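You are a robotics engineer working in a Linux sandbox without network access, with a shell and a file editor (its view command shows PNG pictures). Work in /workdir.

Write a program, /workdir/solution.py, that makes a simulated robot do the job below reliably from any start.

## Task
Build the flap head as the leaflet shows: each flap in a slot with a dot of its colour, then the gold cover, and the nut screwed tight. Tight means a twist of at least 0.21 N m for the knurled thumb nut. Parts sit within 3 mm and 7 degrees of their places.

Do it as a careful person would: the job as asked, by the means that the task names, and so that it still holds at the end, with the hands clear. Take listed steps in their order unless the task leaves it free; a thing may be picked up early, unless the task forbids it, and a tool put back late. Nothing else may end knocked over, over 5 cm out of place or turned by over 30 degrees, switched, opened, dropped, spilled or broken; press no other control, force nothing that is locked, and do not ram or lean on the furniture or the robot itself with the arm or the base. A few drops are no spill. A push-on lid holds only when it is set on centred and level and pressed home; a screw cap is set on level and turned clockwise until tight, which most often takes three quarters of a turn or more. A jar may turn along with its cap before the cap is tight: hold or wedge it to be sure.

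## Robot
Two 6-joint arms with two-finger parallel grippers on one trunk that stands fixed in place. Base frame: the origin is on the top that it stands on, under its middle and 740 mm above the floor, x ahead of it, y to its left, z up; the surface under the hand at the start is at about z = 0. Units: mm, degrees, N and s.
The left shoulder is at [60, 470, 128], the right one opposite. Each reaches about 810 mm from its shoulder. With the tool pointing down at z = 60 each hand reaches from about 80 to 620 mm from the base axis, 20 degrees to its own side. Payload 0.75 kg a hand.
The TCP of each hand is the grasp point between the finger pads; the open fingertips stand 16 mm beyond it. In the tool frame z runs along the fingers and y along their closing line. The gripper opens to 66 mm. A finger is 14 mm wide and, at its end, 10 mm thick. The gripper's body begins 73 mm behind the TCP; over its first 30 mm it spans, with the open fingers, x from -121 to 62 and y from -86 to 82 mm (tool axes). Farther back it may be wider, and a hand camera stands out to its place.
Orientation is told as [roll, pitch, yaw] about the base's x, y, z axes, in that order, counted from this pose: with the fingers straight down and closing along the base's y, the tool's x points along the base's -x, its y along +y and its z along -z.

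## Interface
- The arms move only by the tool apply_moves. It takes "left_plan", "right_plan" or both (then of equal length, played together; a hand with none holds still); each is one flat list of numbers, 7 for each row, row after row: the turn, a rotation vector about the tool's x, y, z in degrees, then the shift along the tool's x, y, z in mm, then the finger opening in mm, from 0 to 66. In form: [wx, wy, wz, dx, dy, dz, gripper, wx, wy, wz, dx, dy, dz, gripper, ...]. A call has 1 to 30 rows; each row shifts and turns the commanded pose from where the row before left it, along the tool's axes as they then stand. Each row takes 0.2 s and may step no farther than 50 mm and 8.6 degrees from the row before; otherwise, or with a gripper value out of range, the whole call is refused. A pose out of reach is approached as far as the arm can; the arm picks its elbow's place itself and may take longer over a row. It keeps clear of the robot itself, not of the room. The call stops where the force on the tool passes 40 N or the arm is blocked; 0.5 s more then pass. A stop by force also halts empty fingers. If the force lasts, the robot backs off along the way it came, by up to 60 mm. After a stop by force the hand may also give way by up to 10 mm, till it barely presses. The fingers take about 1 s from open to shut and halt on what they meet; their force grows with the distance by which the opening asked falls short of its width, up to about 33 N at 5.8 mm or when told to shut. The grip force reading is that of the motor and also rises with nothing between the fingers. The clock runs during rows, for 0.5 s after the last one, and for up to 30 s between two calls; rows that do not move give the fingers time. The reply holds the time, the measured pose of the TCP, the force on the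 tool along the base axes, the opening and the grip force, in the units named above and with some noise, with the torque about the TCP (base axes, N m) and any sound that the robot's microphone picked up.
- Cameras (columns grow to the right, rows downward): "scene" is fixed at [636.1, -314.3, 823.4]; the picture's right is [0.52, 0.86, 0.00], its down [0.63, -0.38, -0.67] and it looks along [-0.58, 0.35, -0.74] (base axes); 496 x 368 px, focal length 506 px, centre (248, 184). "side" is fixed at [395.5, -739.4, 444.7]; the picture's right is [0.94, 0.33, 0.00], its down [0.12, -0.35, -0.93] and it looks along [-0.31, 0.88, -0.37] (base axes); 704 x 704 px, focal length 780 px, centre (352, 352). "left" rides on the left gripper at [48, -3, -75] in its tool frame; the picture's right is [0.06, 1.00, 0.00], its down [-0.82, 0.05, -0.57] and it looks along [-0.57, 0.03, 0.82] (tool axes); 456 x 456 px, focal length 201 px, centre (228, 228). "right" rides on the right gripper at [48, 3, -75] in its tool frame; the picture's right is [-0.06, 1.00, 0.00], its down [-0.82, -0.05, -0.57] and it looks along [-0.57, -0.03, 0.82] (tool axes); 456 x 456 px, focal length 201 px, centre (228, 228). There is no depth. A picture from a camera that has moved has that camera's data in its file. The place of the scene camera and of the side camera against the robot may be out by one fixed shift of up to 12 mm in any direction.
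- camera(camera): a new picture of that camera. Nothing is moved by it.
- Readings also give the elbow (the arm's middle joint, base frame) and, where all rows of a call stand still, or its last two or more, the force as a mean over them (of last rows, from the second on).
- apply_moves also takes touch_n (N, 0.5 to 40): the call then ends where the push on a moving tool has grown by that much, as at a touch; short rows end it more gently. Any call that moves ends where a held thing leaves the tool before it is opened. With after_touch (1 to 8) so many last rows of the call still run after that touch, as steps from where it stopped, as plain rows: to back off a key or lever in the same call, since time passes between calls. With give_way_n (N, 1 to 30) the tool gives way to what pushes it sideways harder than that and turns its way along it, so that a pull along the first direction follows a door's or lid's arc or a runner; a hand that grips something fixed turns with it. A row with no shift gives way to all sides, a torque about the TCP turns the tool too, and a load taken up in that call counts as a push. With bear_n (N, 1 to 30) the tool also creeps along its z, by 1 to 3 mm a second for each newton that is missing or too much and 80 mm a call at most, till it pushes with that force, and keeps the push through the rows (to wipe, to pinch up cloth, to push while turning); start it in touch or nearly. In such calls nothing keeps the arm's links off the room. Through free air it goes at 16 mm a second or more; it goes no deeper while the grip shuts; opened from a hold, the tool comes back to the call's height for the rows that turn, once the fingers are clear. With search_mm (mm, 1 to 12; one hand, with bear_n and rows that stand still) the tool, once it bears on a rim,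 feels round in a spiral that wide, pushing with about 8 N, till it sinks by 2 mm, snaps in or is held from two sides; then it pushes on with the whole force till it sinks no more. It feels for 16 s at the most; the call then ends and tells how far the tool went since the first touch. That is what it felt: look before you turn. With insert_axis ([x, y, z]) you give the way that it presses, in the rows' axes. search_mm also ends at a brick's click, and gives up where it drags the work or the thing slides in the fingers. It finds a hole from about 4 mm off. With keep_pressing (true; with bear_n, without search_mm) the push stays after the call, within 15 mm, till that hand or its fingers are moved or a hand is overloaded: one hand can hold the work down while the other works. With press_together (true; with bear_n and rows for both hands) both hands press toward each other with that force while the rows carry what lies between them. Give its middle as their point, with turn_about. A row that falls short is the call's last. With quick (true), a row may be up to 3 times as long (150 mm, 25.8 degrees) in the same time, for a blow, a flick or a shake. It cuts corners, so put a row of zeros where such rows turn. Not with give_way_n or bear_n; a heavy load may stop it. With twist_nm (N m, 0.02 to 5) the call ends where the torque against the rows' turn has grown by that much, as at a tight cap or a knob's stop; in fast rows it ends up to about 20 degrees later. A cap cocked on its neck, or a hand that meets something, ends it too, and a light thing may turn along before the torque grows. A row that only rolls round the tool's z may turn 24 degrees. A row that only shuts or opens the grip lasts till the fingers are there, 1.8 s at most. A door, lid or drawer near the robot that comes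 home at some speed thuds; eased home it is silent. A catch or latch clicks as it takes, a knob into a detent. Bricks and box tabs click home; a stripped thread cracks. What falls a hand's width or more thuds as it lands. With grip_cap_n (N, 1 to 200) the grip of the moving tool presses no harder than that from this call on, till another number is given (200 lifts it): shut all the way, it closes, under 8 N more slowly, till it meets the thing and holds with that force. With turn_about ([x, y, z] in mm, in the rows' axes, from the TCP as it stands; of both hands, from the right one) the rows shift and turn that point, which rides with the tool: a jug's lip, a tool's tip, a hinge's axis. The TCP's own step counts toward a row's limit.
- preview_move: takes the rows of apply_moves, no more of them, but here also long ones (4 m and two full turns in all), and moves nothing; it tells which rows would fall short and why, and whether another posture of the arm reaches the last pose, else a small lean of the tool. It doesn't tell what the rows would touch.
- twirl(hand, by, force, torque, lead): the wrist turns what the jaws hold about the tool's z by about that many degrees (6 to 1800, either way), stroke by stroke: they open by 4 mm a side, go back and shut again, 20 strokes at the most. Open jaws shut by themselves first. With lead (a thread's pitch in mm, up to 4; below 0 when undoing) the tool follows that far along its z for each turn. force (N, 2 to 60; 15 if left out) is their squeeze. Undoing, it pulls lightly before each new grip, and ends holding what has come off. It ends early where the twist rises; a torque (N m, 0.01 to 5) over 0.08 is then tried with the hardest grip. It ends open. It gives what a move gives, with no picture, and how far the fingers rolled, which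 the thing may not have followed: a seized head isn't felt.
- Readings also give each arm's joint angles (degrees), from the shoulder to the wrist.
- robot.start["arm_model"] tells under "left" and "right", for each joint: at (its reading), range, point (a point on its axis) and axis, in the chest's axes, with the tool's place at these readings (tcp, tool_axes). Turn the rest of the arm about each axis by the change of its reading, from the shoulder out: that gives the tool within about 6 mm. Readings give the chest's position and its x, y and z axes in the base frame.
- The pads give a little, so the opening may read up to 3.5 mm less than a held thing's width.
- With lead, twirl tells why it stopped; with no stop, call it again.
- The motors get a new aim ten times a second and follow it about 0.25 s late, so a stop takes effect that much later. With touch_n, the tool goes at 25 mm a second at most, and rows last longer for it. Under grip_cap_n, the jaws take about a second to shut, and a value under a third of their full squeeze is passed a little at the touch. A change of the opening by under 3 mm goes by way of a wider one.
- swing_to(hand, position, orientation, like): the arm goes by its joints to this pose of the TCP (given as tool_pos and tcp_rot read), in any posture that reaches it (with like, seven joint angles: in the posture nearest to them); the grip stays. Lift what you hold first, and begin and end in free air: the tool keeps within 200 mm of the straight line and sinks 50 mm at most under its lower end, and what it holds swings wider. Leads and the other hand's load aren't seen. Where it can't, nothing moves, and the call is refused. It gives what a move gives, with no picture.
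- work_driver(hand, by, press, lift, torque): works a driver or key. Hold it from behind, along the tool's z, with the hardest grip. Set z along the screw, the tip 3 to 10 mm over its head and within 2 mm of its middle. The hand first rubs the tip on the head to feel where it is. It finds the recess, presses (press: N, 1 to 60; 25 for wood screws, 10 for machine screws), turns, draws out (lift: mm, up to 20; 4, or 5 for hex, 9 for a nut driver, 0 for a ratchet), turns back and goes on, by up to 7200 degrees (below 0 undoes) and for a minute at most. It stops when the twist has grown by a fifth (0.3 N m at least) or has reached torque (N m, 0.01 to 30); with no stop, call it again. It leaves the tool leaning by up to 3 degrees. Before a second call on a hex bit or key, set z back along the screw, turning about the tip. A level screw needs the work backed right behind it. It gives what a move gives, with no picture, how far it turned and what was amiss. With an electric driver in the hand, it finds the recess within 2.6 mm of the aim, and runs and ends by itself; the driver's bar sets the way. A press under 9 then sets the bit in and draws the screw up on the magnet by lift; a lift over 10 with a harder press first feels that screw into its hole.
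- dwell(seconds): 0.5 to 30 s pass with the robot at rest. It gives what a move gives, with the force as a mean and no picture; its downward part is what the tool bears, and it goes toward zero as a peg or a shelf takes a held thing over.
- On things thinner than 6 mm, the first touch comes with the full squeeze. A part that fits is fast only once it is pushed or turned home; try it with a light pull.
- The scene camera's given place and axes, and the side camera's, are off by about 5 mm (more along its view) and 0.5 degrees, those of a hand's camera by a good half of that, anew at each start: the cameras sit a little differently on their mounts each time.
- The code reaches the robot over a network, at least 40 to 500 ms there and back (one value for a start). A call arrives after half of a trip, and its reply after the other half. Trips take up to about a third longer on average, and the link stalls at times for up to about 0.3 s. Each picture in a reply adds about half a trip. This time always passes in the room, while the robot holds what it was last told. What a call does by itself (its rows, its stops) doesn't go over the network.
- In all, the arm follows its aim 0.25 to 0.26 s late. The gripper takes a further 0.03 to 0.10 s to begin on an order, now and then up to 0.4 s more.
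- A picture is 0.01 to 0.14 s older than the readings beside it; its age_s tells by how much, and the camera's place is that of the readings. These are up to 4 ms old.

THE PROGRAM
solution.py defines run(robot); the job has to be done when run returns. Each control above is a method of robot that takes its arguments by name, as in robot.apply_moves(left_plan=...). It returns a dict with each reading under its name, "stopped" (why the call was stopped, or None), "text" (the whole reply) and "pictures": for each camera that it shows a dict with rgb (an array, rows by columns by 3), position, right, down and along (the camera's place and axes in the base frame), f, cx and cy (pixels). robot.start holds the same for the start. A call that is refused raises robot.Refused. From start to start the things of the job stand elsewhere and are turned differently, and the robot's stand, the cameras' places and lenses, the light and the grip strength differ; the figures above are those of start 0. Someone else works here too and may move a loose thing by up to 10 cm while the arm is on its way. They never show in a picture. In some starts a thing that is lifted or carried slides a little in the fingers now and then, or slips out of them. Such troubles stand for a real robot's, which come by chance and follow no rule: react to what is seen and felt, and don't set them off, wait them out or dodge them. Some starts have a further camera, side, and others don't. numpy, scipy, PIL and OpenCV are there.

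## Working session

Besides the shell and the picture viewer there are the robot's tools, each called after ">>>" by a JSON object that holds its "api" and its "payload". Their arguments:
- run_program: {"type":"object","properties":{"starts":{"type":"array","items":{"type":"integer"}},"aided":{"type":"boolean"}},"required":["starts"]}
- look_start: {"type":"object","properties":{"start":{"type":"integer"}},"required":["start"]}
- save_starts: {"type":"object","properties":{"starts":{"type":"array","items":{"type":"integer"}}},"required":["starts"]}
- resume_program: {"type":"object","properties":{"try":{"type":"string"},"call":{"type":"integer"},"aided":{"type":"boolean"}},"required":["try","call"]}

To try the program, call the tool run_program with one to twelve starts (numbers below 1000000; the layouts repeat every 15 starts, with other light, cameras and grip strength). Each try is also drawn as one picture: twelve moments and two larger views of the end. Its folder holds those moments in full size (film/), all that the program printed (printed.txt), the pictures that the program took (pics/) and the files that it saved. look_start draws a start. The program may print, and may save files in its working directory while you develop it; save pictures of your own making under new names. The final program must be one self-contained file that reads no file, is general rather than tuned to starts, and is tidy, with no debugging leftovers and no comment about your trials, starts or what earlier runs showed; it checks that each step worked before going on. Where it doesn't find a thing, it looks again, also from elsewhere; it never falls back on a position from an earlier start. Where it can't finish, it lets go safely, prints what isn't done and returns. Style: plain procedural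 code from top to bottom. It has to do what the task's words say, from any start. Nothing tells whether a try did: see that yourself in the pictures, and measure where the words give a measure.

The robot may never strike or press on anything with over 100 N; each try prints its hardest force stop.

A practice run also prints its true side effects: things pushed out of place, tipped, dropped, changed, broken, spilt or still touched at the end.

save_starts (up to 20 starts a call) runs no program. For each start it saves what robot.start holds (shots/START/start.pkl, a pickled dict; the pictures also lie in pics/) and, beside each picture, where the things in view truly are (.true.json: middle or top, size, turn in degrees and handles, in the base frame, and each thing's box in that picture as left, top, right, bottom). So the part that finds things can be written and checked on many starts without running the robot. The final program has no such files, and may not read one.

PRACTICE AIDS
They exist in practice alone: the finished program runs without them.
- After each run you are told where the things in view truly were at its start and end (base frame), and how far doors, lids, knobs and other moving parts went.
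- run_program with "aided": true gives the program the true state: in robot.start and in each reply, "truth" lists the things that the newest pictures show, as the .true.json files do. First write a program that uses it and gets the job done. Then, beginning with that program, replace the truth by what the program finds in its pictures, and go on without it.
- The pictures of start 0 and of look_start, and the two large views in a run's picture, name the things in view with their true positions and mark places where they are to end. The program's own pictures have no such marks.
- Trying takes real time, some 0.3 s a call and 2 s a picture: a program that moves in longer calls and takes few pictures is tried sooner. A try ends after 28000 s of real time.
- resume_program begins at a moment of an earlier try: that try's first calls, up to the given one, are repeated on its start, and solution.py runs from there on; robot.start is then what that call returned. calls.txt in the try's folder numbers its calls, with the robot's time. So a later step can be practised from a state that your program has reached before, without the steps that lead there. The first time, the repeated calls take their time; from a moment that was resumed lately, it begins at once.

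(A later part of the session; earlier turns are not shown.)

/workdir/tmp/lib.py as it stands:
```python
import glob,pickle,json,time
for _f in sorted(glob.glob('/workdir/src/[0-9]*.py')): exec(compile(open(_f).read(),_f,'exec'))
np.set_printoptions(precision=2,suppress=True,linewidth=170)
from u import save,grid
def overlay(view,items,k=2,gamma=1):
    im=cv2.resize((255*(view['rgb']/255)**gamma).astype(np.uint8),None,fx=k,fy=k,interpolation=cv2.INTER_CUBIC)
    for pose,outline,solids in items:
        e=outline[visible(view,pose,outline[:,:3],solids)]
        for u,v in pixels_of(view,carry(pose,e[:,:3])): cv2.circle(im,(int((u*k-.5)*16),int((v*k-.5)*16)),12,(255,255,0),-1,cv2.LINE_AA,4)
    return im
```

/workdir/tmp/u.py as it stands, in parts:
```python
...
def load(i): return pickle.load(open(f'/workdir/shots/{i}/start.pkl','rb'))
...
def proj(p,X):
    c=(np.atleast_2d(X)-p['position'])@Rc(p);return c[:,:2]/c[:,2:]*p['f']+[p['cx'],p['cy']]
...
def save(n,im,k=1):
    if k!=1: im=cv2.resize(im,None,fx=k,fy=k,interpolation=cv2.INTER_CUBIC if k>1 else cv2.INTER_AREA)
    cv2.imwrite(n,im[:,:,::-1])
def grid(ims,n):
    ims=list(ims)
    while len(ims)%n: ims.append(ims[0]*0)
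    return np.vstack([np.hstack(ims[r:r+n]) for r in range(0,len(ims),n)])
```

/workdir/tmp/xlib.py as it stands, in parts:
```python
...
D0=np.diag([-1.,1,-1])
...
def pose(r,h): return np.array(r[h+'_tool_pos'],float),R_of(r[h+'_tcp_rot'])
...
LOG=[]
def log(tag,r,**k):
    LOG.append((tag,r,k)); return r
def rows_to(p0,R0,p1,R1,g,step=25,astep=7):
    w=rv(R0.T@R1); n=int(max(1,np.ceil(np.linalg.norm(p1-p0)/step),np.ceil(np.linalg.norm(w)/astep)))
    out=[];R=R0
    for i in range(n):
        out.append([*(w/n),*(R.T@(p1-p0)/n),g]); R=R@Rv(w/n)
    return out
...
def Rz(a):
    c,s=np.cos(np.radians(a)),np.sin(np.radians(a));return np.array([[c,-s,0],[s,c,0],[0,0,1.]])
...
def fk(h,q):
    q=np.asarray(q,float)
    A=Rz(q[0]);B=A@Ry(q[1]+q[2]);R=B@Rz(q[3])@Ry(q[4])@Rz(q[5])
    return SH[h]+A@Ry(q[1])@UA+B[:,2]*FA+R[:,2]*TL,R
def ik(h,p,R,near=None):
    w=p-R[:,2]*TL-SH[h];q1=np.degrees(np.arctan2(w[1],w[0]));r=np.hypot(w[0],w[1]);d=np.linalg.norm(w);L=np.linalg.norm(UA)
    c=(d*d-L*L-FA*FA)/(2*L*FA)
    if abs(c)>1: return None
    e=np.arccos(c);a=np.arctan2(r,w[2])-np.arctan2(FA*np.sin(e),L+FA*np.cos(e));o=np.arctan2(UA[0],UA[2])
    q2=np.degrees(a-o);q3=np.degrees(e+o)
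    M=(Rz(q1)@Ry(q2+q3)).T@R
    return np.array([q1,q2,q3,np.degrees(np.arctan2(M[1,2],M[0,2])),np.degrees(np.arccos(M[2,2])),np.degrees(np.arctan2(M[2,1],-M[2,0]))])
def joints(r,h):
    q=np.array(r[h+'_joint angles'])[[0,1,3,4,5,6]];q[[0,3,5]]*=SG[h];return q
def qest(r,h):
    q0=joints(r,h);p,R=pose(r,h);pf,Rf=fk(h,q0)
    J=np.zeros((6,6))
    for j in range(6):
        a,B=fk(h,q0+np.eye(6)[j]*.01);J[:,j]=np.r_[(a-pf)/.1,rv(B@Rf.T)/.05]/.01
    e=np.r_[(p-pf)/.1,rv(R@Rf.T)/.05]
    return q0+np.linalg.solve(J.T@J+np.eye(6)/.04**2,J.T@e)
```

View /workdir/tmp/z.png

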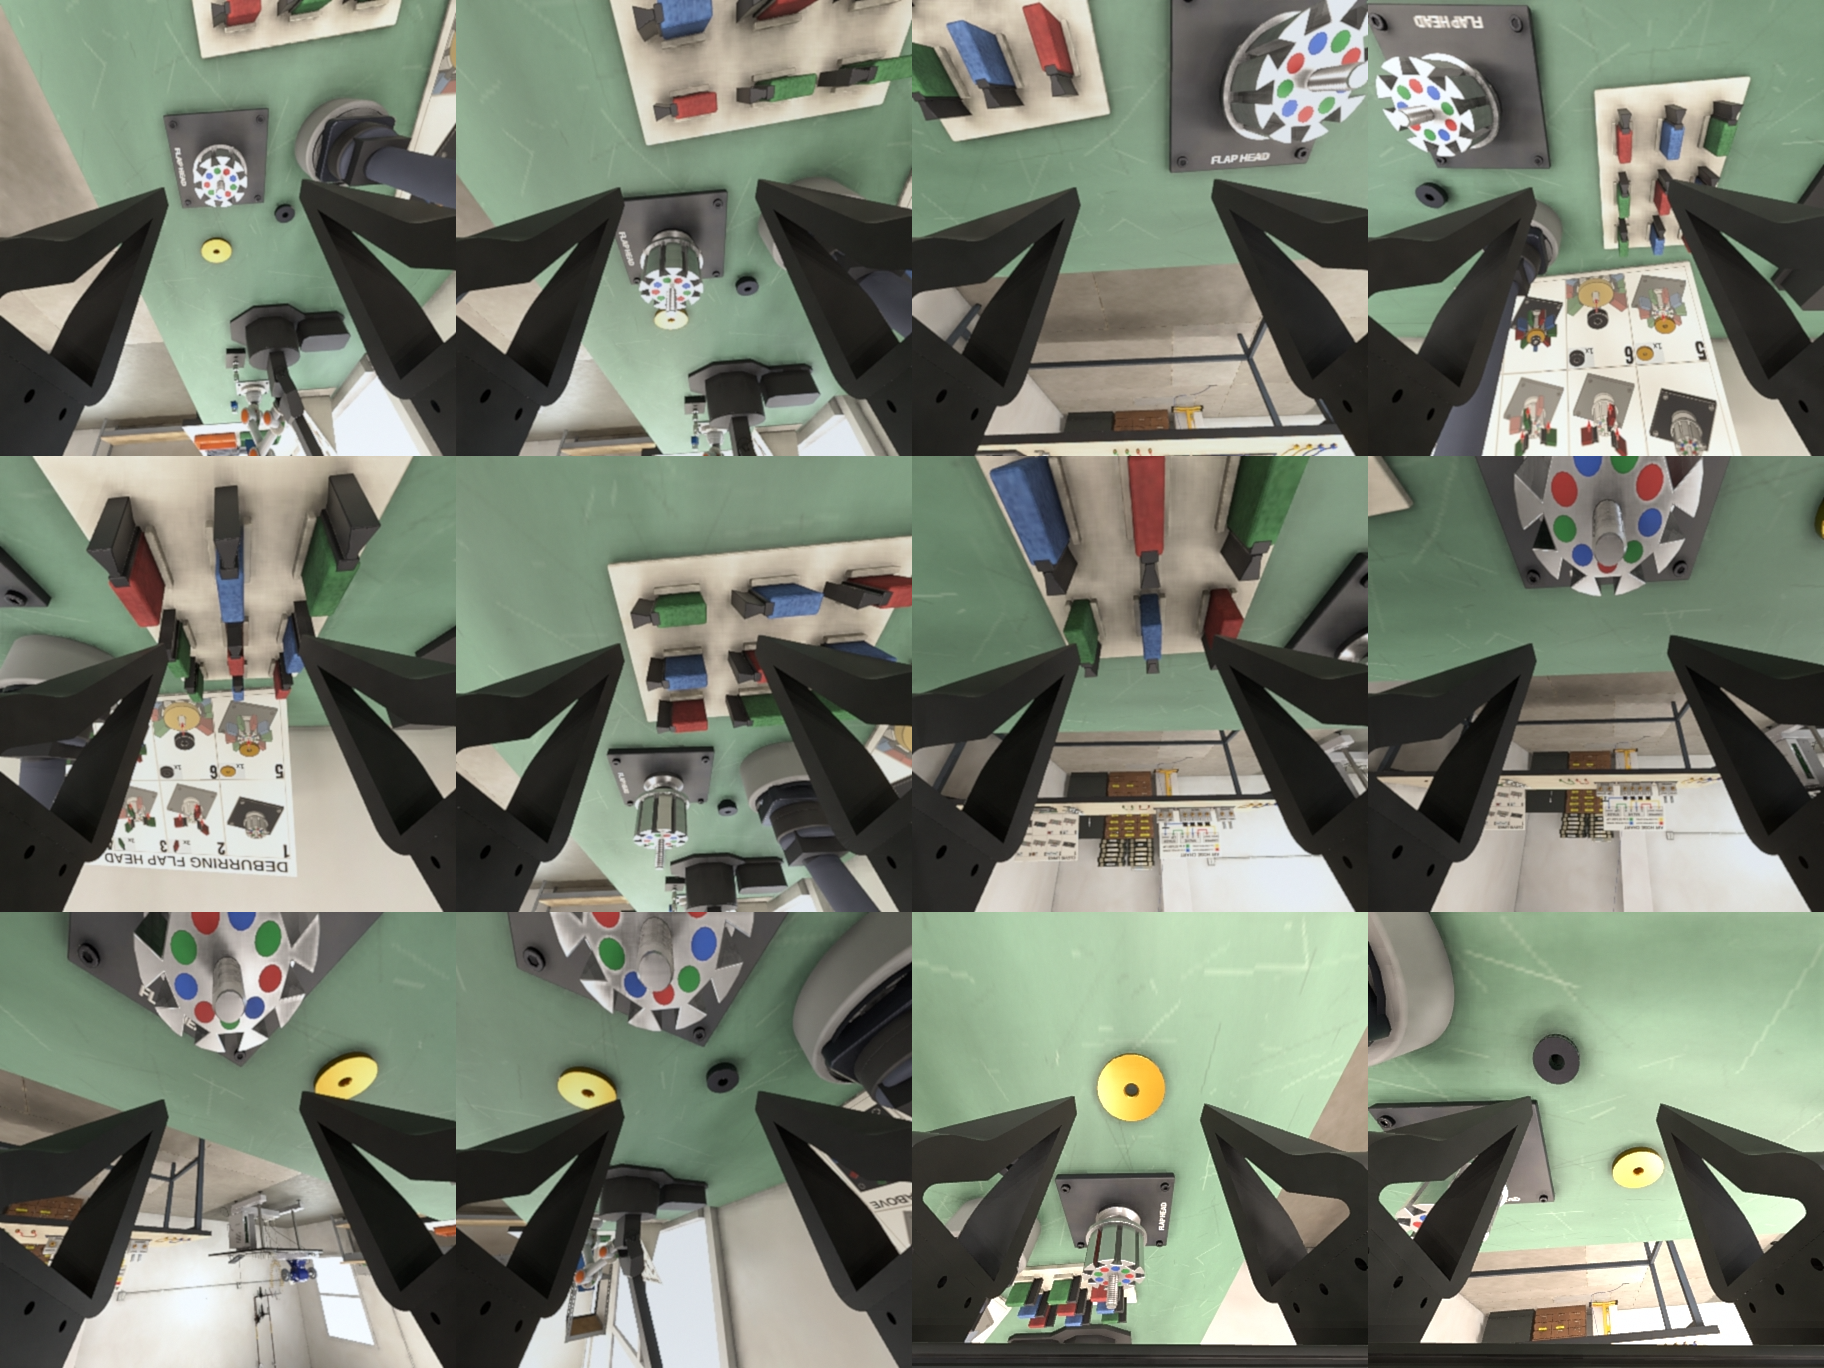

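```bash
cd /workdir && grep -v "^[12][0-9][0-9] " runs/006_start0/printed.txt | cut -c1-150 | head -48; python - <<'E'
import pickle
L=pickle.load(open('runs/006_start0/log.pkl','rb'))
print(L[3][1]['text']); print(L[3][1].keys())
s=pickle.load(open('shots/0/start.pkl','rb')); print(s.keys())
E
```

```text
go 4.6 [ 3.6 -1.2 -3.7] [ 0.26 -0.8   0.73  0.4  -0.77 -0.47] [-3.7, -16.3, -3.4] 
tiny 5.4 [ 3.6  -1.1  -3.71] [ 0.26 -0.8   0.73  0.4  -0.76 -0.47] [-4.0, -16.5, -4.0] 
tiny 6.2 [ 3.5  -1.1  -3.72] [ 0.25 -0.82  0.76  0.39 -0.78 -0.47] [-0.8, -7.8, -1.2] 
tiny 7.0 [ 3.5  -1.   -3.73] [ 0.25 -0.83  0.76  0.39 -0.76 -0.47] [-2.1, -8.0, -0.5] 
tiny 7.8 [ 3.5  -0.9  -3.74] [ 0.24 -0.83  0.77  0.4  -0.75 -0.43] [-1.5, -7.2, -1.0] 
tiny 8.6 [ 3.4  -0.9  -3.85] [ 0.23 -0.84  0.76  0.4  -0.75 -0.44] [-0.8, -7.4, -1.2] 
tiny 9.3 [ 3.4  -0.9  -3.86] [ 0.23 -0.84  0.76  0.4  -0.75 -0.44] [-1.3, -6.3, -0.9] 
tiny 10.1 [ 3.4  -0.8  -3.87] [ 0.23 -0.87  0.82  0.39 -0.77 -0.44] [-1.4, -5.7, -0.4] 
tiny 10.9 [ 3.3  -0.8  -3.98] [ 0.21 -0.88  0.81  0.41 -0.76 -0.45] [-1.4, -6.7, 0.0] 
updown 11.7 [ 3.4  0.  -3.5] [ 0.2  -0.94  1.02  0.4  -0.74 -0.46] [1.6, 5.6, 2.2] 
updown 12.5 [ 2.9 -1.8 -8. ] [ 0.2  -0.85 -0.01  0.4  -0.33 -0.45] [-2.5, -12.5, -3.5] 
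updown 13.3 [ 3.4  0.2 -3.9] [ 0.2  -0.99  1.03  0.4  -0.7  -0.46] [1.3, 5.8, 2.7] 
updown 14.1 [ 3.  -1.7 -8.8] [ 0.2  -0.86 -0.14  0.4  -0.17 -0.45] [-3.3, -11.7, -3.2] 
updown 14.8 [ 3.2 -0.2 -4.6] [ 0.18 -0.97  0.85  0.43 -0.63 -0.43] [1.8, 7.9, 3.2] 
updown 15.6 [  2.8  -2.2 -10.2] [ 0.2  -0.88 -0.38  0.41 -0.08 -0.45] [-2.9, -11.3, -4.2] 
updown 16.4 [ 3.2 -0.3 -5.9] [ 0.19 -0.94  0.56  0.4  -0.4  -0.37] [2.1, 7.9, 1.1] 
updown 17.2 [  2.7  -2.3 -12.1] [ 0.18 -0.89 -0.72  0.42  0.17 -0.42] [-1.2, -8.6, -3.8] 
updown 18.0 [ 3.1 -0.5 -6.7] [ 0.18 -0.96  0.44  0.43 -0.32 -0.37] [3.2, 8.6, 2.6] 
updown 18.8 [  2.7  -2.6 -11.5] [ 0.19 -0.87 -0.65  0.42  0.04 -0.35] [-1.9, -7.8, -3.5] 
slowupdown 21.4 [ 3.3  0.2 -4. ] [ 0.18 -0.97  0.96  0.42 -0.62 -0.33] [1.5, 6.8, 2.9] 
slowupdown 23.9 [ 2.7 -1.7 -8.4] [ 0.14 -0.87 -0.05  0.51 -0.26 -0.33] [-2.9, -11.5, -3.8] 
slowupdown 26.5 [ 3.   0.1 -4.5] [ 0.13 -0.97  0.88  0.5  -0.6  -0.25] [2.1, 7.1, 3.3] 
slowupdown 29.1 [ 2.6 -1.6 -7.3] [ 0.12 -0.9   0.22  0.52 -0.48 -0.28] [-3.6, -12.7, -4.5] 
slowupdown 31.7 [ 2.8  0.2 -4.8] [ 0.09 -1.    0.87  0.51 -0.58 -0.26] [1.5, 6.8, 3.6] 
slowupdown 34.3 [ 2.5 -1.6 -8.1] [ 0.11 -0.89  0.05  0.52 -0.35 -0.25] [-2.7, -12.6, -3.4] 
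go 38.4 [ 0.8  1.3 -6. ] [-0.23 -1.2   0.54  0.52 -0.36 -0.47] [4.1, 10.2, 1.0] 
go 40.6 [1.  1.4 3. ] [-0.25  0.16  0.39  0.69 -0.26 -0.32] [1.3, 0.5, 3.8] 
down 41.4 [1.  1.9 3.4] [-0.27  0.16  0.48  0.66 -0.27 -0.33] [0.7, 1.1, 4.0] 
down 42.1 [1.2 1.7 3.3] [-0.25  0.2   0.39  0.69 -0.18 -0.29] [0.1, 0.9, 2.7] 
down 42.9 [0.9 1.2 2.2] [-0.25  0.1   0.35  0.68 -0.23 -0.29] [-0.6, 0.4, 2.9] 
down 43.7 [1.1 1.7 3.4] [-0.26  0.19  0.45  0.7  -0.32 -0.3 ] [1.2, 0.8, 3.0] 
down 44.5 [0.8 1.3 2.8] [-0.26  0.23  0.25  0.69 -0.12 -0.3 ] [0.6, 1.7, 3.5] 
down 45.3 [1.2 1.6 2.9] [-0.24  0.17  0.38  0.7  -0.19 -0.29] [0.4, 1.2, 2.6] 
down 46.1 [1.3 1.8 3. ] [-0.24  0.14  0.45  0.7  -0.26 -0.29] [-0.3, 0.8, 3.0] 
down 46.9 [1.5 1.7 2.7] [-0.2   0.15  0.37  0.69 -0.14 -0.28] [0.2, 1.2, 2.7] 
down 47.7 [1.4 1.8 2.9] [-0.21  0.16  0.39  0.69 -0.16 -0.28] [0.8, 0.7, 3.3] 
down 48.4 [1.5 2.  2.7] [-0.21  0.1   0.45  0.69 -0.16 -0.29] [-0.1, 0.4, 3.3] 
down 49.2 [1.4 1.4 3.7] [-0.19  0.3   0.35  0.7  -0.29 -0.28] [0.2, 0.7, 7.7] 
down 50.0 [1.4 1.4 6.7] [-0.19  0.62  0.51  0.7  -0.77 -0.28] [-1.3, -1.6, 11.0] 
down 50.8 [1.4 1.4 9.7] [-0.19  0.95  0.65  0.7  -1.24 -0.28] [-1.7, -1.2, 17.8] 
down 51.6 [ 1.4  1.4 12.7] [-0.19  1.3   0.76  0.68 -1.63 -0.28] [-2.2, -4.4, 21.8] 
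up 52.9 [ -1.8  -4.9 -11.1] [-0.2  -1.19 -0.56  0.69  0.03 -0.31] [-0.8, -0.1, -5.0] 
touch 55.6 [ 1.7  2.  30.7] [-0.19  3.24  1.7   0.7  -4.55 -0.28] [0.3, 0.7, 2.0] stopped in row 10 (right hand): the force on the tool changed by as 
clock: 55.6
left_tool_pos: [300.3, 470.2, 324.4]
left_tcp_rot: [0.3, 1.1, 0.2]
left_ft_force: [-0.6, -0.4, -0.5]
left_ft_torque: [-0.01, -0.03, -0.01]
clock: 7.0
left_tool_pos: [299.9, 470.4, 324.4]
left_tcp_rot: [0.2, 1.0, 0.3]
left_ft_force: [-2.1, 0.7, -1.4]
left_mean force: [-1.68, 0.37, -1.52]
left_ft_torque: [-0.04, -0.1, -0.04]
left_finger_gap: 65.9
left_grasp_force: 0.1
left_joint angles: [0.0, -19.0, 0.0, 90.9, -0.2, 109.1, 0.2]
left_elbow: [18.5, 470.3, 432.1]
right_tool_pos: [193.5, 49.0, 136.3]
right_tcp_rot: [-0.8, 0.4, 39.2]
right_ft_force: [-2.1, -8.0, -0.5]
right_mean force: [-2.05, -8.16, -1.18]
right_ft_torque: [-0.04, 0.02, -0.09]
right_finger_gap: 66.1
right_grasp_force: 0.0
right_joint angles: [75.7, 40.3, 0.0, 46.4, -0.4, 94.2, 36.4]
right_elbow: [119.5, -238.9, 319.1]
right joints allow a turn about the tool's z of: [140.0, -210.0]
chest position: [0.1, -0.1, 127.9]
chest axes: [[1.0, 0.0, 0.0], [0.0, 1.0, 0.0], [0.0, 0.0, 1.0]]
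dict_keys(['stopped', 'text', 'clock', 'left_tool_pos', 'left_tcp_rot', 'left_ft_force', 'left_mean force', 'left_ft_torque', 'left_finger_gap', 'left_grasp_force', 'left_joint angles', 'left_elbow', 'right_tool_pos', 'right_tcp_rot', 'right_ft_force', 'right_mean force', 'right_ft_torque', 'right_finger_gap', 'right_grasp_force', 'right_joint angles', 'right_elbow', "right joints allow a turn about the tool's z of", 'chest position', 'chest axes', 'pictures'])
dict_keys(['stopped', 'text', 'clock', 'left_tool_pos', 'left_tcp_rot', 'left_ft_force', 'left_ft_torque', 'left_finger_gap', 'left_grasp_force', 'left_joint angles', 'left_elbow', 'right_tool_pos', 'right_tcp_rot', 'right_ft_force', 'right_ft_torque', 'right_finger_gap', 'right_grasp_force', 'right_joint angles', 'right_elbow', 'chest position', 'chest axes', 'pictures', 'arm_model'])
```

```bash
cd /workdir/tmp && cat > k6.py <<'E'
import u,xlib,numpy as np
for i in range(15):
    s=u.load(i);o=[]
    for h in('left','right'):
        p,R=xlib.pose(s,h);q=xlib.joints(s,h);pf,Rf=xlib.fk(h,q);o+=[p,(p-pf).round(1)]
    print(i,*o,list(s['pictures']),s['chest position'])
print(s['arm_model']['right'])
E
python k6.py; python - <<'E'
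import cv2
im=cv2.imread('/workdir/tmp/scenes.png');print(im.shape)
cv2.imwrite('/workdir/tmp/z.png',cv2.resize(im,None,fx=.7,fy=.7,interpolation=cv2.INTER_AREA))
E
```

```text
0 [300.2 470.1 324.2] [-0.3 -0.2  0.2] [ 254.7 -332.8  365.5] [ 0.1 -0.1  0.2] ['scene', 'right', 'left', 'side'] [0.1, -0.1, 127.9]
1 [396.7 469.1 294.2] [ 0.3 -0.1 -0.1] [ 375.8 -391.8  301.8] [-0.2  0.  -0.5] ['scene', 'right', 'left', 'side'] [-0.0, -0.0, 128.1]
2 [300.  469.2 324. ] [0.1 0.1 0.1] [ 283.3 -380.8  348.3] [-0.1  0.3  0.2] ['scene', 'right', 'left', 'side'] [-0.1, -0.0, 128.1]
3 [396.2 468.3 272. ] [ 0.1 -0.3  0.2] [ 296.3 -369.7  279.2] [ 0.2 -0.4 -0.2] ['scene', 'right', 'left', 'side'] [0.0, -0.0, 128.0]
4 [396.7 470.1 293.9] [ 0.3  0.3 -0.4] [ 287.8 -348.6  300.8] [-0.2  0.2 -0.2] ['scene', 'right', 'left', 'side'] [0.1, 0.0, 127.9]
5 [300.1 470.9 317.2] [ 0.3 -0.4  0.1] [ 287.  -304.8  323.1] [-0.2 -0.3  0.3] ['scene', 'right', 'left', 'side'] [-0.1, 0.1, 127.7]
6 [396.4 467.9 272.5] [ 0.4 -0.1  0.2] [ 344.7 -455.1  279.4] [ 0.2 -0.5  0.6] ['scene', 'right', 'left', 'side'] [-0.1, 0.0, 128.0]
7 [340.6 242.8 253.2] [-0.2  0.2 -0.3] [ 395.5 -469.1  246.1] [ 0.2  0.1 -0.1] ['scene', 'right', 'left', 'side'] [0.1, 0.1, 127.9]
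8 [300.2 468.9 324.3] [ 0.1 -0.2 -0.1] [ 280.7 -311.   351.1] [-0.4  0.1  0.3] ['scene', 'right', 'left', 'side'] [-0.2, -0.0, 128.0]
9 [396.4 469.6 293.5] [-0.   0.4  0.1] [ 377.2 -433.9  299.8] [ 0.1 -0.   0.3] ['scene', 'right', 'left', 'side'] [-0.0, 0.2, 128.0]
10 [300.6 469.  324.1] [ 0.5 -0.1 -0.3] [ 283.6 -377.3  357.6] [-0.   0.1 -0.1] ['scene', 'right', 'left', 'side'] [-0.0, -0.1, 127.8]
11 [300.5 470.6 324.3] [ 0.  -0.2  0.3] [ 299.6 -360.   340.9] [-0.  -0.2  0.1] ['scene', 'right', 'left', 'side'] [-0.1, 0.1, 128.2]
12 [394.9 468.8 246.6] [-0.1  0.2 -0.1] [ 405.5 -440.   253.8] [-0.1 -0.2  0.6] ['scene', 'right', 'left', 'side'] [0.1, -0.0, 128.1]
13 [300.3 470.3 324.1] [-0.2 -0.2  0.1] [ 257.8 -330.2  369.4] [-0.1 -0.2 -0.1] ['scene', 'right', 'left', 'side'] [-0.0, -0.0, 128.1]
14 [395.9 468.5 248.7] [ 0.2 -0.1 -0. ] [ 321.  -393.3  255.1] [ 0.2 -0.1  0.5] ['scene', 'right', 'left', 'side'] [-0.0, 0.1, 127.9]
{'at': [16.39, -15.73, 0.0, 101.56, -0.03, 95.07, 16.33], 'range': [[-175.0, 175.0], [-104.0, 70.0], [0.0, 0.0], [2.0, 178.0], [-175.0, 175.0], [-105.0, 126.0], [-175.0, 175.0]], 'point': [[60.0, -470.0, -48.0], [60.0, -470.0, 0.0], [60.0, -470.0, 0.0], [37.0, -476.8, 304.9], [228.3, -420.5, 319.5], [324.0, -392.4, 326.8], [322.5, -392.9, 222.0]], 'axis': [[0.0, 0.0, 1.0], [-0.2821, 0.9594, 0.0], [0.0, 0.0, 0.0], [-0.2821, 0.9594, 0.0], [0.9568, 0.2814, 0.0727], [-0.2821, 0.9594, -0.0005], [-0.015, -0.0049, -0.9999]], 'slides': [False, False, False, False, False, False, False], 'tcp': [321.1, -393.3, 127.0], 'tool_axes': [[-0.9999, 0.0, 0.0142], [-0.0001, 1.0, -0.0049], [-0.0142, -0.0049, -0.9999]]}
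(1472, 1984, 3)
```

View /workdir/tmp/z.png

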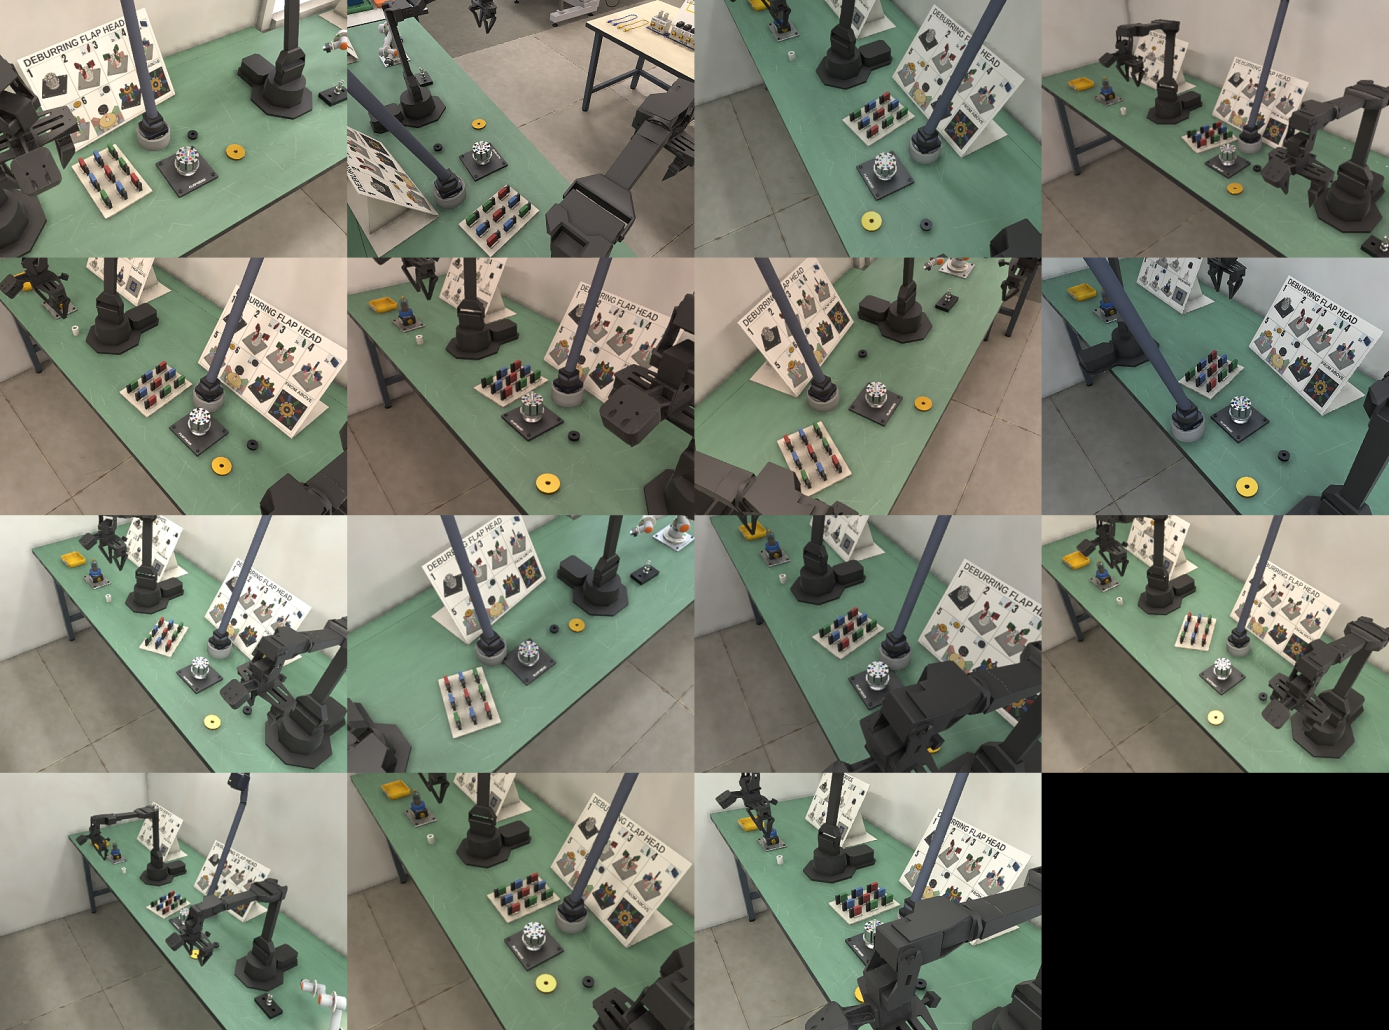

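```bash
cd /workdir && cat tmp/xlib.py > solution.py && cat >> solution.py <<'E'
def run(robot):
    h='right';C=list(pose(robot.start,h))
    def go(p,R,tag,g=66,extra=0,step=25,**k):
        rows=rows_to(*C,np.array(p,float),R,g,step)+[[0]*6+[g]]*extra;C[:]=np.array(p,float),R
        for i in range(0,len(rows),30):
            r=robot.apply_moves(**{h+'_plan':[float(x) for row in rows[i:i+30] for x in row]},**k)
        log(tag,r);print(tag,r['clock'],pose(r,h)[0]-C[0],ik(h,*C)-qest(r,h),r['stopped'] or '')
        return r
    for yaw in (20,-25,-70,20,65,110,155):
        go([270,-370,230],Rz(yaw)@D0,'shape',extra=2)
        log('cam',robot.camera(camera='side'))
    R=Rz(40)@D0;P=np.array([190,50,140.])
    go(P+[30,-100,60],R,'go');go(P,R,'go',extra=2)
    for i in range(10):
        go(P+[0,0,-20*((i+1)%2)],R,'updown')
        go(P+[0,0,-20*((i+1)%2)],R,'   still',extra=2)
    for i in range(10):
        go(P+[0,0,-20*((i+1)%2)],R,'updown+still',extra=4)
    for i in range(10):
        go(P+[0,0,-2*i],R,'step')
    for i in range(3):
        P=P+[0,-20,10]
        r=robot.swing_to(hand=h,position=P.tolist(),orientation=[0,0,40]);C[:]=P,R
        print('swing',r['clock'],pose(r,h)[0]-C[0],ik(h,*C)-qest(r,h),r['stopped'] or '',r['text'][:60])
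        go(P+[0,0,-20],R,'down',extra=2);go(P,R,'up',extra=2)
    pickle.dump(LOG,open('log.pkl','wb'))
E
```

```text
(no output)
```

>>> {"api": "run_program", "payload": {"starts": [0]}}

```text
start 0: the program ran to its end; ended at 78 s after 65 calls; force stops 0; side effects: none; picture: runs/007_start0/film.png
truly, at the start (base frame, mm): red abrasive flap middle [70.0, -176.0, 26.0], turned -175.0 degrees; green abrasive flap middle [137.0, -217.0, 26.0], turned -175.0 degrees; blue abrasive flap middle [6.0, -181.0, 26.0], turned -175.0 degrees; red abrasive flap middle [130.0, -125.0, 26.0], turned -175.0 degrees; green abrasive flap middle [66.0, -130.0, 26.0], turned -175.0 degrees; blue abrasive flap middle [73.0, -222.0, 26.0], turned -175.0 degrees; red abrasive flap middle [10.0, -227.0, 26.0], turned -175.0 degrees; green abrasive flap middle [2.0, -135.0, 26.0], turned -175.0 degrees; blue abrasive flap middle [134.0, -171.0, 26.0], turned -175.0 degrees; gold cover disc middle [174.0, 181.0, 5.0], turned 63.0 degrees; knurled thumb nut middle [56.0, 106.0, 8.0], turned 79.0 degrees; sample clevis pin middle [155.0, 630.0, 38.0], turned 110.0 degrees; black pin block middle [155.0, 630.0, 9.0], turned 86.0 degrees; cream flap holder middle [70.0, -176.0, 8.0], turned 95.0 degrees
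truly, at the end (base frame, mm): red abrasive flap middle [70.0, -176.0, 26.0], turned -175.0 degrees; green abrasive flap middle [137.0, -217.0, 26.0], turned -175.0 degrees; blue abrasive flap middle [6.0, -181.0, 26.0], turned -175.0 degrees; red abrasive flap middle [130.0, -125.0, 26.0], turned -175.0 degrees; green abrasive flap middle [66.0, -130.0, 26.0], turned -175.0 degrees; blue abrasive flap middle [73.0, -222.0, 26.0], turned -175.0 degrees; red abrasive flap middle [10.0, -227.0, 26.0], turned -175.0 degrees; green abrasive flap middle [2.0, -135.0, 26.0], turned -175.0 degrees; blue abrasive flap middle [134.0, -171.0, 26.0], turned -175.0 degrees; gold cover disc middle [174.0, 181.0, 5.0], turned 63.0 degrees; knurled thumb nut middle [56.0, 106.0, 8.0], turned 79.0 degrees; cream flap holder middle [70.0, -176.0, 8.0], turned 95.0 degrees; sample clevis pin middle [155.0, 630.0, 38.0], turned 110.0 degrees; leaflet middle [-196.0, -62.0, 133.0], turned 100.0 degrees; black pin block middle [155.0, 630.0, 9.0], turned 86.0 degrees
46  0.41 -0.06  0.16] 
updown 41.5 [ 2.5  0.2 -2.5] [ 0.1  -0.67  0.71  0.41 -0.48  0.14] 
   still 42.7 [ 2.5  0.2 -3.8] [ 0.1  -0.68  0.48  0.41 -0.22  0.14] 
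updown 43.5 [ 1.9 -2.  -8.5] [ 0.1  -0.6  -0.55  0.4   0.06  0.15] 
   still 44.7 [ 1.8 -2.1 -8.3] [ 0.08 -0.62 -0.47  0.42 -0.04  0.14] 
updown+still 46.3 [ 2.2  0.2 -3.9] [ 0.07 -0.72  0.55  0.4  -0.3   0.13] 
updown+still 47.9 [ 1.8 -1.8 -7.6] [ 0.08 -0.63 -0.34  0.42 -0.09  0.14] 
updown+still 49.4 [ 2.2 -0.4 -5.2] [ 0.09 -0.71  0.27  0.4  -0.21  0.13] 
updown+still 51.0 [ 1.9 -1.8 -7.2] [ 0.09 -0.64 -0.24  0.42 -0.18  0.14] 
updown+still 52.6 [ 2.1 -0.4 -5.6] [ 0.08 -0.72  0.22  0.39 -0.15  0.13] 
updown+still 54.2 [ 1.6 -2.2 -9. ] [ 0.07 -0.65 -0.58  0.41 -0.03  0.14] 
updown+still 55.8 [ 2.2 -0.1 -4.8] [ 0.08 -0.73  0.39  0.41 -0.26  0.13] 
updown+still 57.4 [ 1.7 -1.8 -8.3] [ 0.07 -0.66 -0.42  0.42 -0.03  0.14] 
updown+still 59.0 [ 2.2 -0.1 -4.7] [ 0.08 -0.71  0.36  0.41 -0.22  0.13] 
updown+still 60.5 [ 1.7 -1.8 -8.1] [ 0.06 -0.68 -0.32  0.43 -0.12  0.07] 
step 61.3 [ 1.7 -1.7 -8. ] [ 0.06 -0.68 -0.31  0.42 -0.12  0.07] 
step 62.1 [ 1.9 -1.1 -5.7] [ 0.07 -0.67  0.1   0.41 -0.28  0.08] 
step 62.9 [ 2.3 -0.1 -4. ] [ 0.09 -0.73  0.54  0.4  -0.38  0.08] 
step 63.7 [ 2.3  0.8 -3. ] [ 0.07 -0.74  0.75  0.4  -0.32  0.07] 
step 64.5 [ 2.4  1.  -1.9] [ 0.07 -0.76  0.99  0.41 -0.51  0.07] 
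step 65.3 [ 2.1  0.3 -4.7] [ 0.05 -0.79  0.52  0.42 -0.28  0.06] 
step 66.1 [ 2.2  0.5 -4.2] [ 0.06 -0.79  0.61  0.41 -0.28  0.07] 
step 66.9 [ 2.1  0.9 -3.4] [ 0.04 -0.81  0.8   0.41 -0.39  0.06] 
step 67.7 [ 2.3  1.  -3.1] [ 0.05 -0.83  0.9   0.43 -0.44  0.06] 
step 68.4 [ 2.1  0.  -4.7] [ 0.06 -0.78  0.5   0.42 -0.32  0.06] 
swing 69.3 [ -2.7   1.4 -18.8] [-0.4  -2.14  0.1   0.19 -0.05 -0.31]  clock: 69.3
left_tool_pos: [300.3, 470.2, 324.4]
left_tcp_ro
down 70.5 [ -2.5  -0.9 -17.3] [-0.31 -1.89 -0.05  0.19 -0.26 -0.29] 
up 71.7 [ -2.7  -2.6 -23.6] [-0.29 -1.99 -1.12  0.2   0.12 -0.27] 
swing 72.6 [ -2.3   0.9 -17.6] [-0.35 -2.13  0.16  0.19 -0.35 -0.39]  clock: 72.6
left_tool_pos: [300.3, 470.2, 324.3]
left_tcp_ro
down 73.8 [ -2.3   0.2 -14.3] [-0.34 -1.79  0.24  0.2  -0.44 -0.35] 
up 75.0 [ -3.   -2.6 -22.6] [-0.33 -1.96 -1.1   0.18  0.01 -0.31] 
swing 75.9 [ -2.    1.6 -16.3] [-0.36 -2.1   0.23  0.19 -0.32 -0.31]  clock: 75.9
left_tool_pos: [300.3, 470.2, 324.3]
left_tcp_ro
down 77.1 [ -2.4   0.2 -13.3] [-0.36 -1.65  0.09  0.18 -0.37 -0.27] 
up 78.3 [ -2.7  -2.2 -20.6] [-0.31 -1.87 -0.98  0.18 -0.05 -0.28]
```

```bash
cd /workdir && head -30 runs/007_start0/printed.txt | tail -23 | cut -c1-100; cd tmp; cat > v2.py <<'E'
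from lib import *
import xlib,u
L=pickle.load(open('../runs/007_start0/log.pkl','rb'))
ims=[]
for i,(t,r,k) in enumerate(L):
    if t=='cam':
        p=r['pictures']['side'];P,R=xlib.pose(L[i-1][1],'right')
        im=(255*(p['rgb']/255.)**.55).astype(np.uint8).copy()
        for x in (-120,-80,-40,0,40):
            for y in (-80,-40,0,40,80):
                if x and y: continue
                for z in (0,-73,-130):
                    if z==0 and (x or y): continue
                    a=u.proj(p,P+R@[x,y,z])[0];cv2.circle(im,tuple(a.astype(int).tolist()),3,(255,0,0) if x else (0,255,0),-1)
        ims.append(im[:480,100:700]);print(P)
save('z.png',grid(ims[:2]+ims[2:3]+ims[4:],3))
E
python v2.py
```

```text
go 22.9 [ 1.9 -3.  -4. ] [ 0.2  -0.15 -0.55  0.37 -0.12  0.33] 
go 24.9 [ 2.8 -1.7 -5.1] [ 0.21 -0.46 -0.14  0.32 -0.16  0.25] 
updown 25.6 [ 3.2  0.1 -1.4] [ 0.21 -0.55  0.71  0.32 -0.43  0.24] 
   still 26.9 [ 2.9  0.1 -2.6] [ 0.17 -0.59  0.56  0.34 -0.31  0.23] 
updown 27.7 [ 2.8 -2.  -6.8] [ 0.22 -0.48 -0.45  0.33  0.03  0.25] 
   still 28.9 [ 2.5 -1.8 -6.2] [ 0.16 -0.51 -0.28  0.38 -0.09  0.17] 
updown 29.7 [ 3.1  0.7 -1.3] [ 0.16 -0.63  0.88  0.37 -0.48  0.16] 
   still 30.9 [ 3.2  0.5 -1.7] [ 0.17 -0.62  0.77  0.4  -0.41  0.16] 
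updown 31.7 [ 2.4 -2.4 -9.1] [ 0.16 -0.5  -0.85  0.39  0.3   0.17] 
   still 32.9 [ 2.4 -2.5 -9. ] [ 0.17 -0.53 -0.77  0.39  0.21  0.17] 
updown 33.6 [ 3.   0.4 -2.8] [ 0.15 -0.65  0.64  0.4  -0.3   0.16] 
   still 34.8 [ 2.9  0.4 -3.3] [ 0.14 -0.65  0.54  0.4  -0.2   0.15] 
updown 35.6 [ 2.4 -2.2 -9.3] [ 0.16 -0.57 -0.75  0.39  0.24  0.17] 
   still 36.8 [ 2.2 -1.7 -7.1] [ 0.13 -0.58 -0.33  0.38 -0.06  0.16] 
updown 37.6 [ 2.7 -0.1 -3.5] [ 0.14 -0.7   0.58  0.38 -0.4   0.15] 
   still 38.8 [ 2.4  0.  -4.4] [ 0.11 -0.69  0.39  0.37 -0.2   0.14] 
updown 39.6 [ 2.1 -2.1 -8.7] [ 0.13 -0.58 -0.64  0.39  0.12  0.16] 
   still 40.7 [ 2.1 -2.2 -7.9] [ 0.12 -0.59 -0.46  0.41 -0.06  0.16] 
updown 41.5 [ 2.5  0.2 -2.5] [ 0.1  -0.67  0.71  0.41 -0.48  0.14] 
   still 42.7 [ 2.5  0.2 -3.8] [ 0.1  -0.68  0.48  0.41 -0.22  0.14] 
updown 43.5 [ 1.9 -2.  -8.5] [ 0.1  -0.6  -0.55  0.4   0.06  0.15] 
   still 44.7 [ 1.8 -2.1 -8.3] [ 0.08 -0.62 -0.47  0.42 -0.04  0.14] 
updown+still 46.3 [ 2.2  0.2 -3.9] [ 0.07 -0.72  0.55  0.4  -0.3   0.13] 
[ 270.5 -368.5  230.2]
[ 270.8 -369.3  230.1]
[ 270.7 -369.2  230. ]
[ 269.7 -369.7  229.7]
[ 269.8 -369.7  229.8]
[ 270.1 -369.9  229.8]
[ 270.5 -369.5  229.8]
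```

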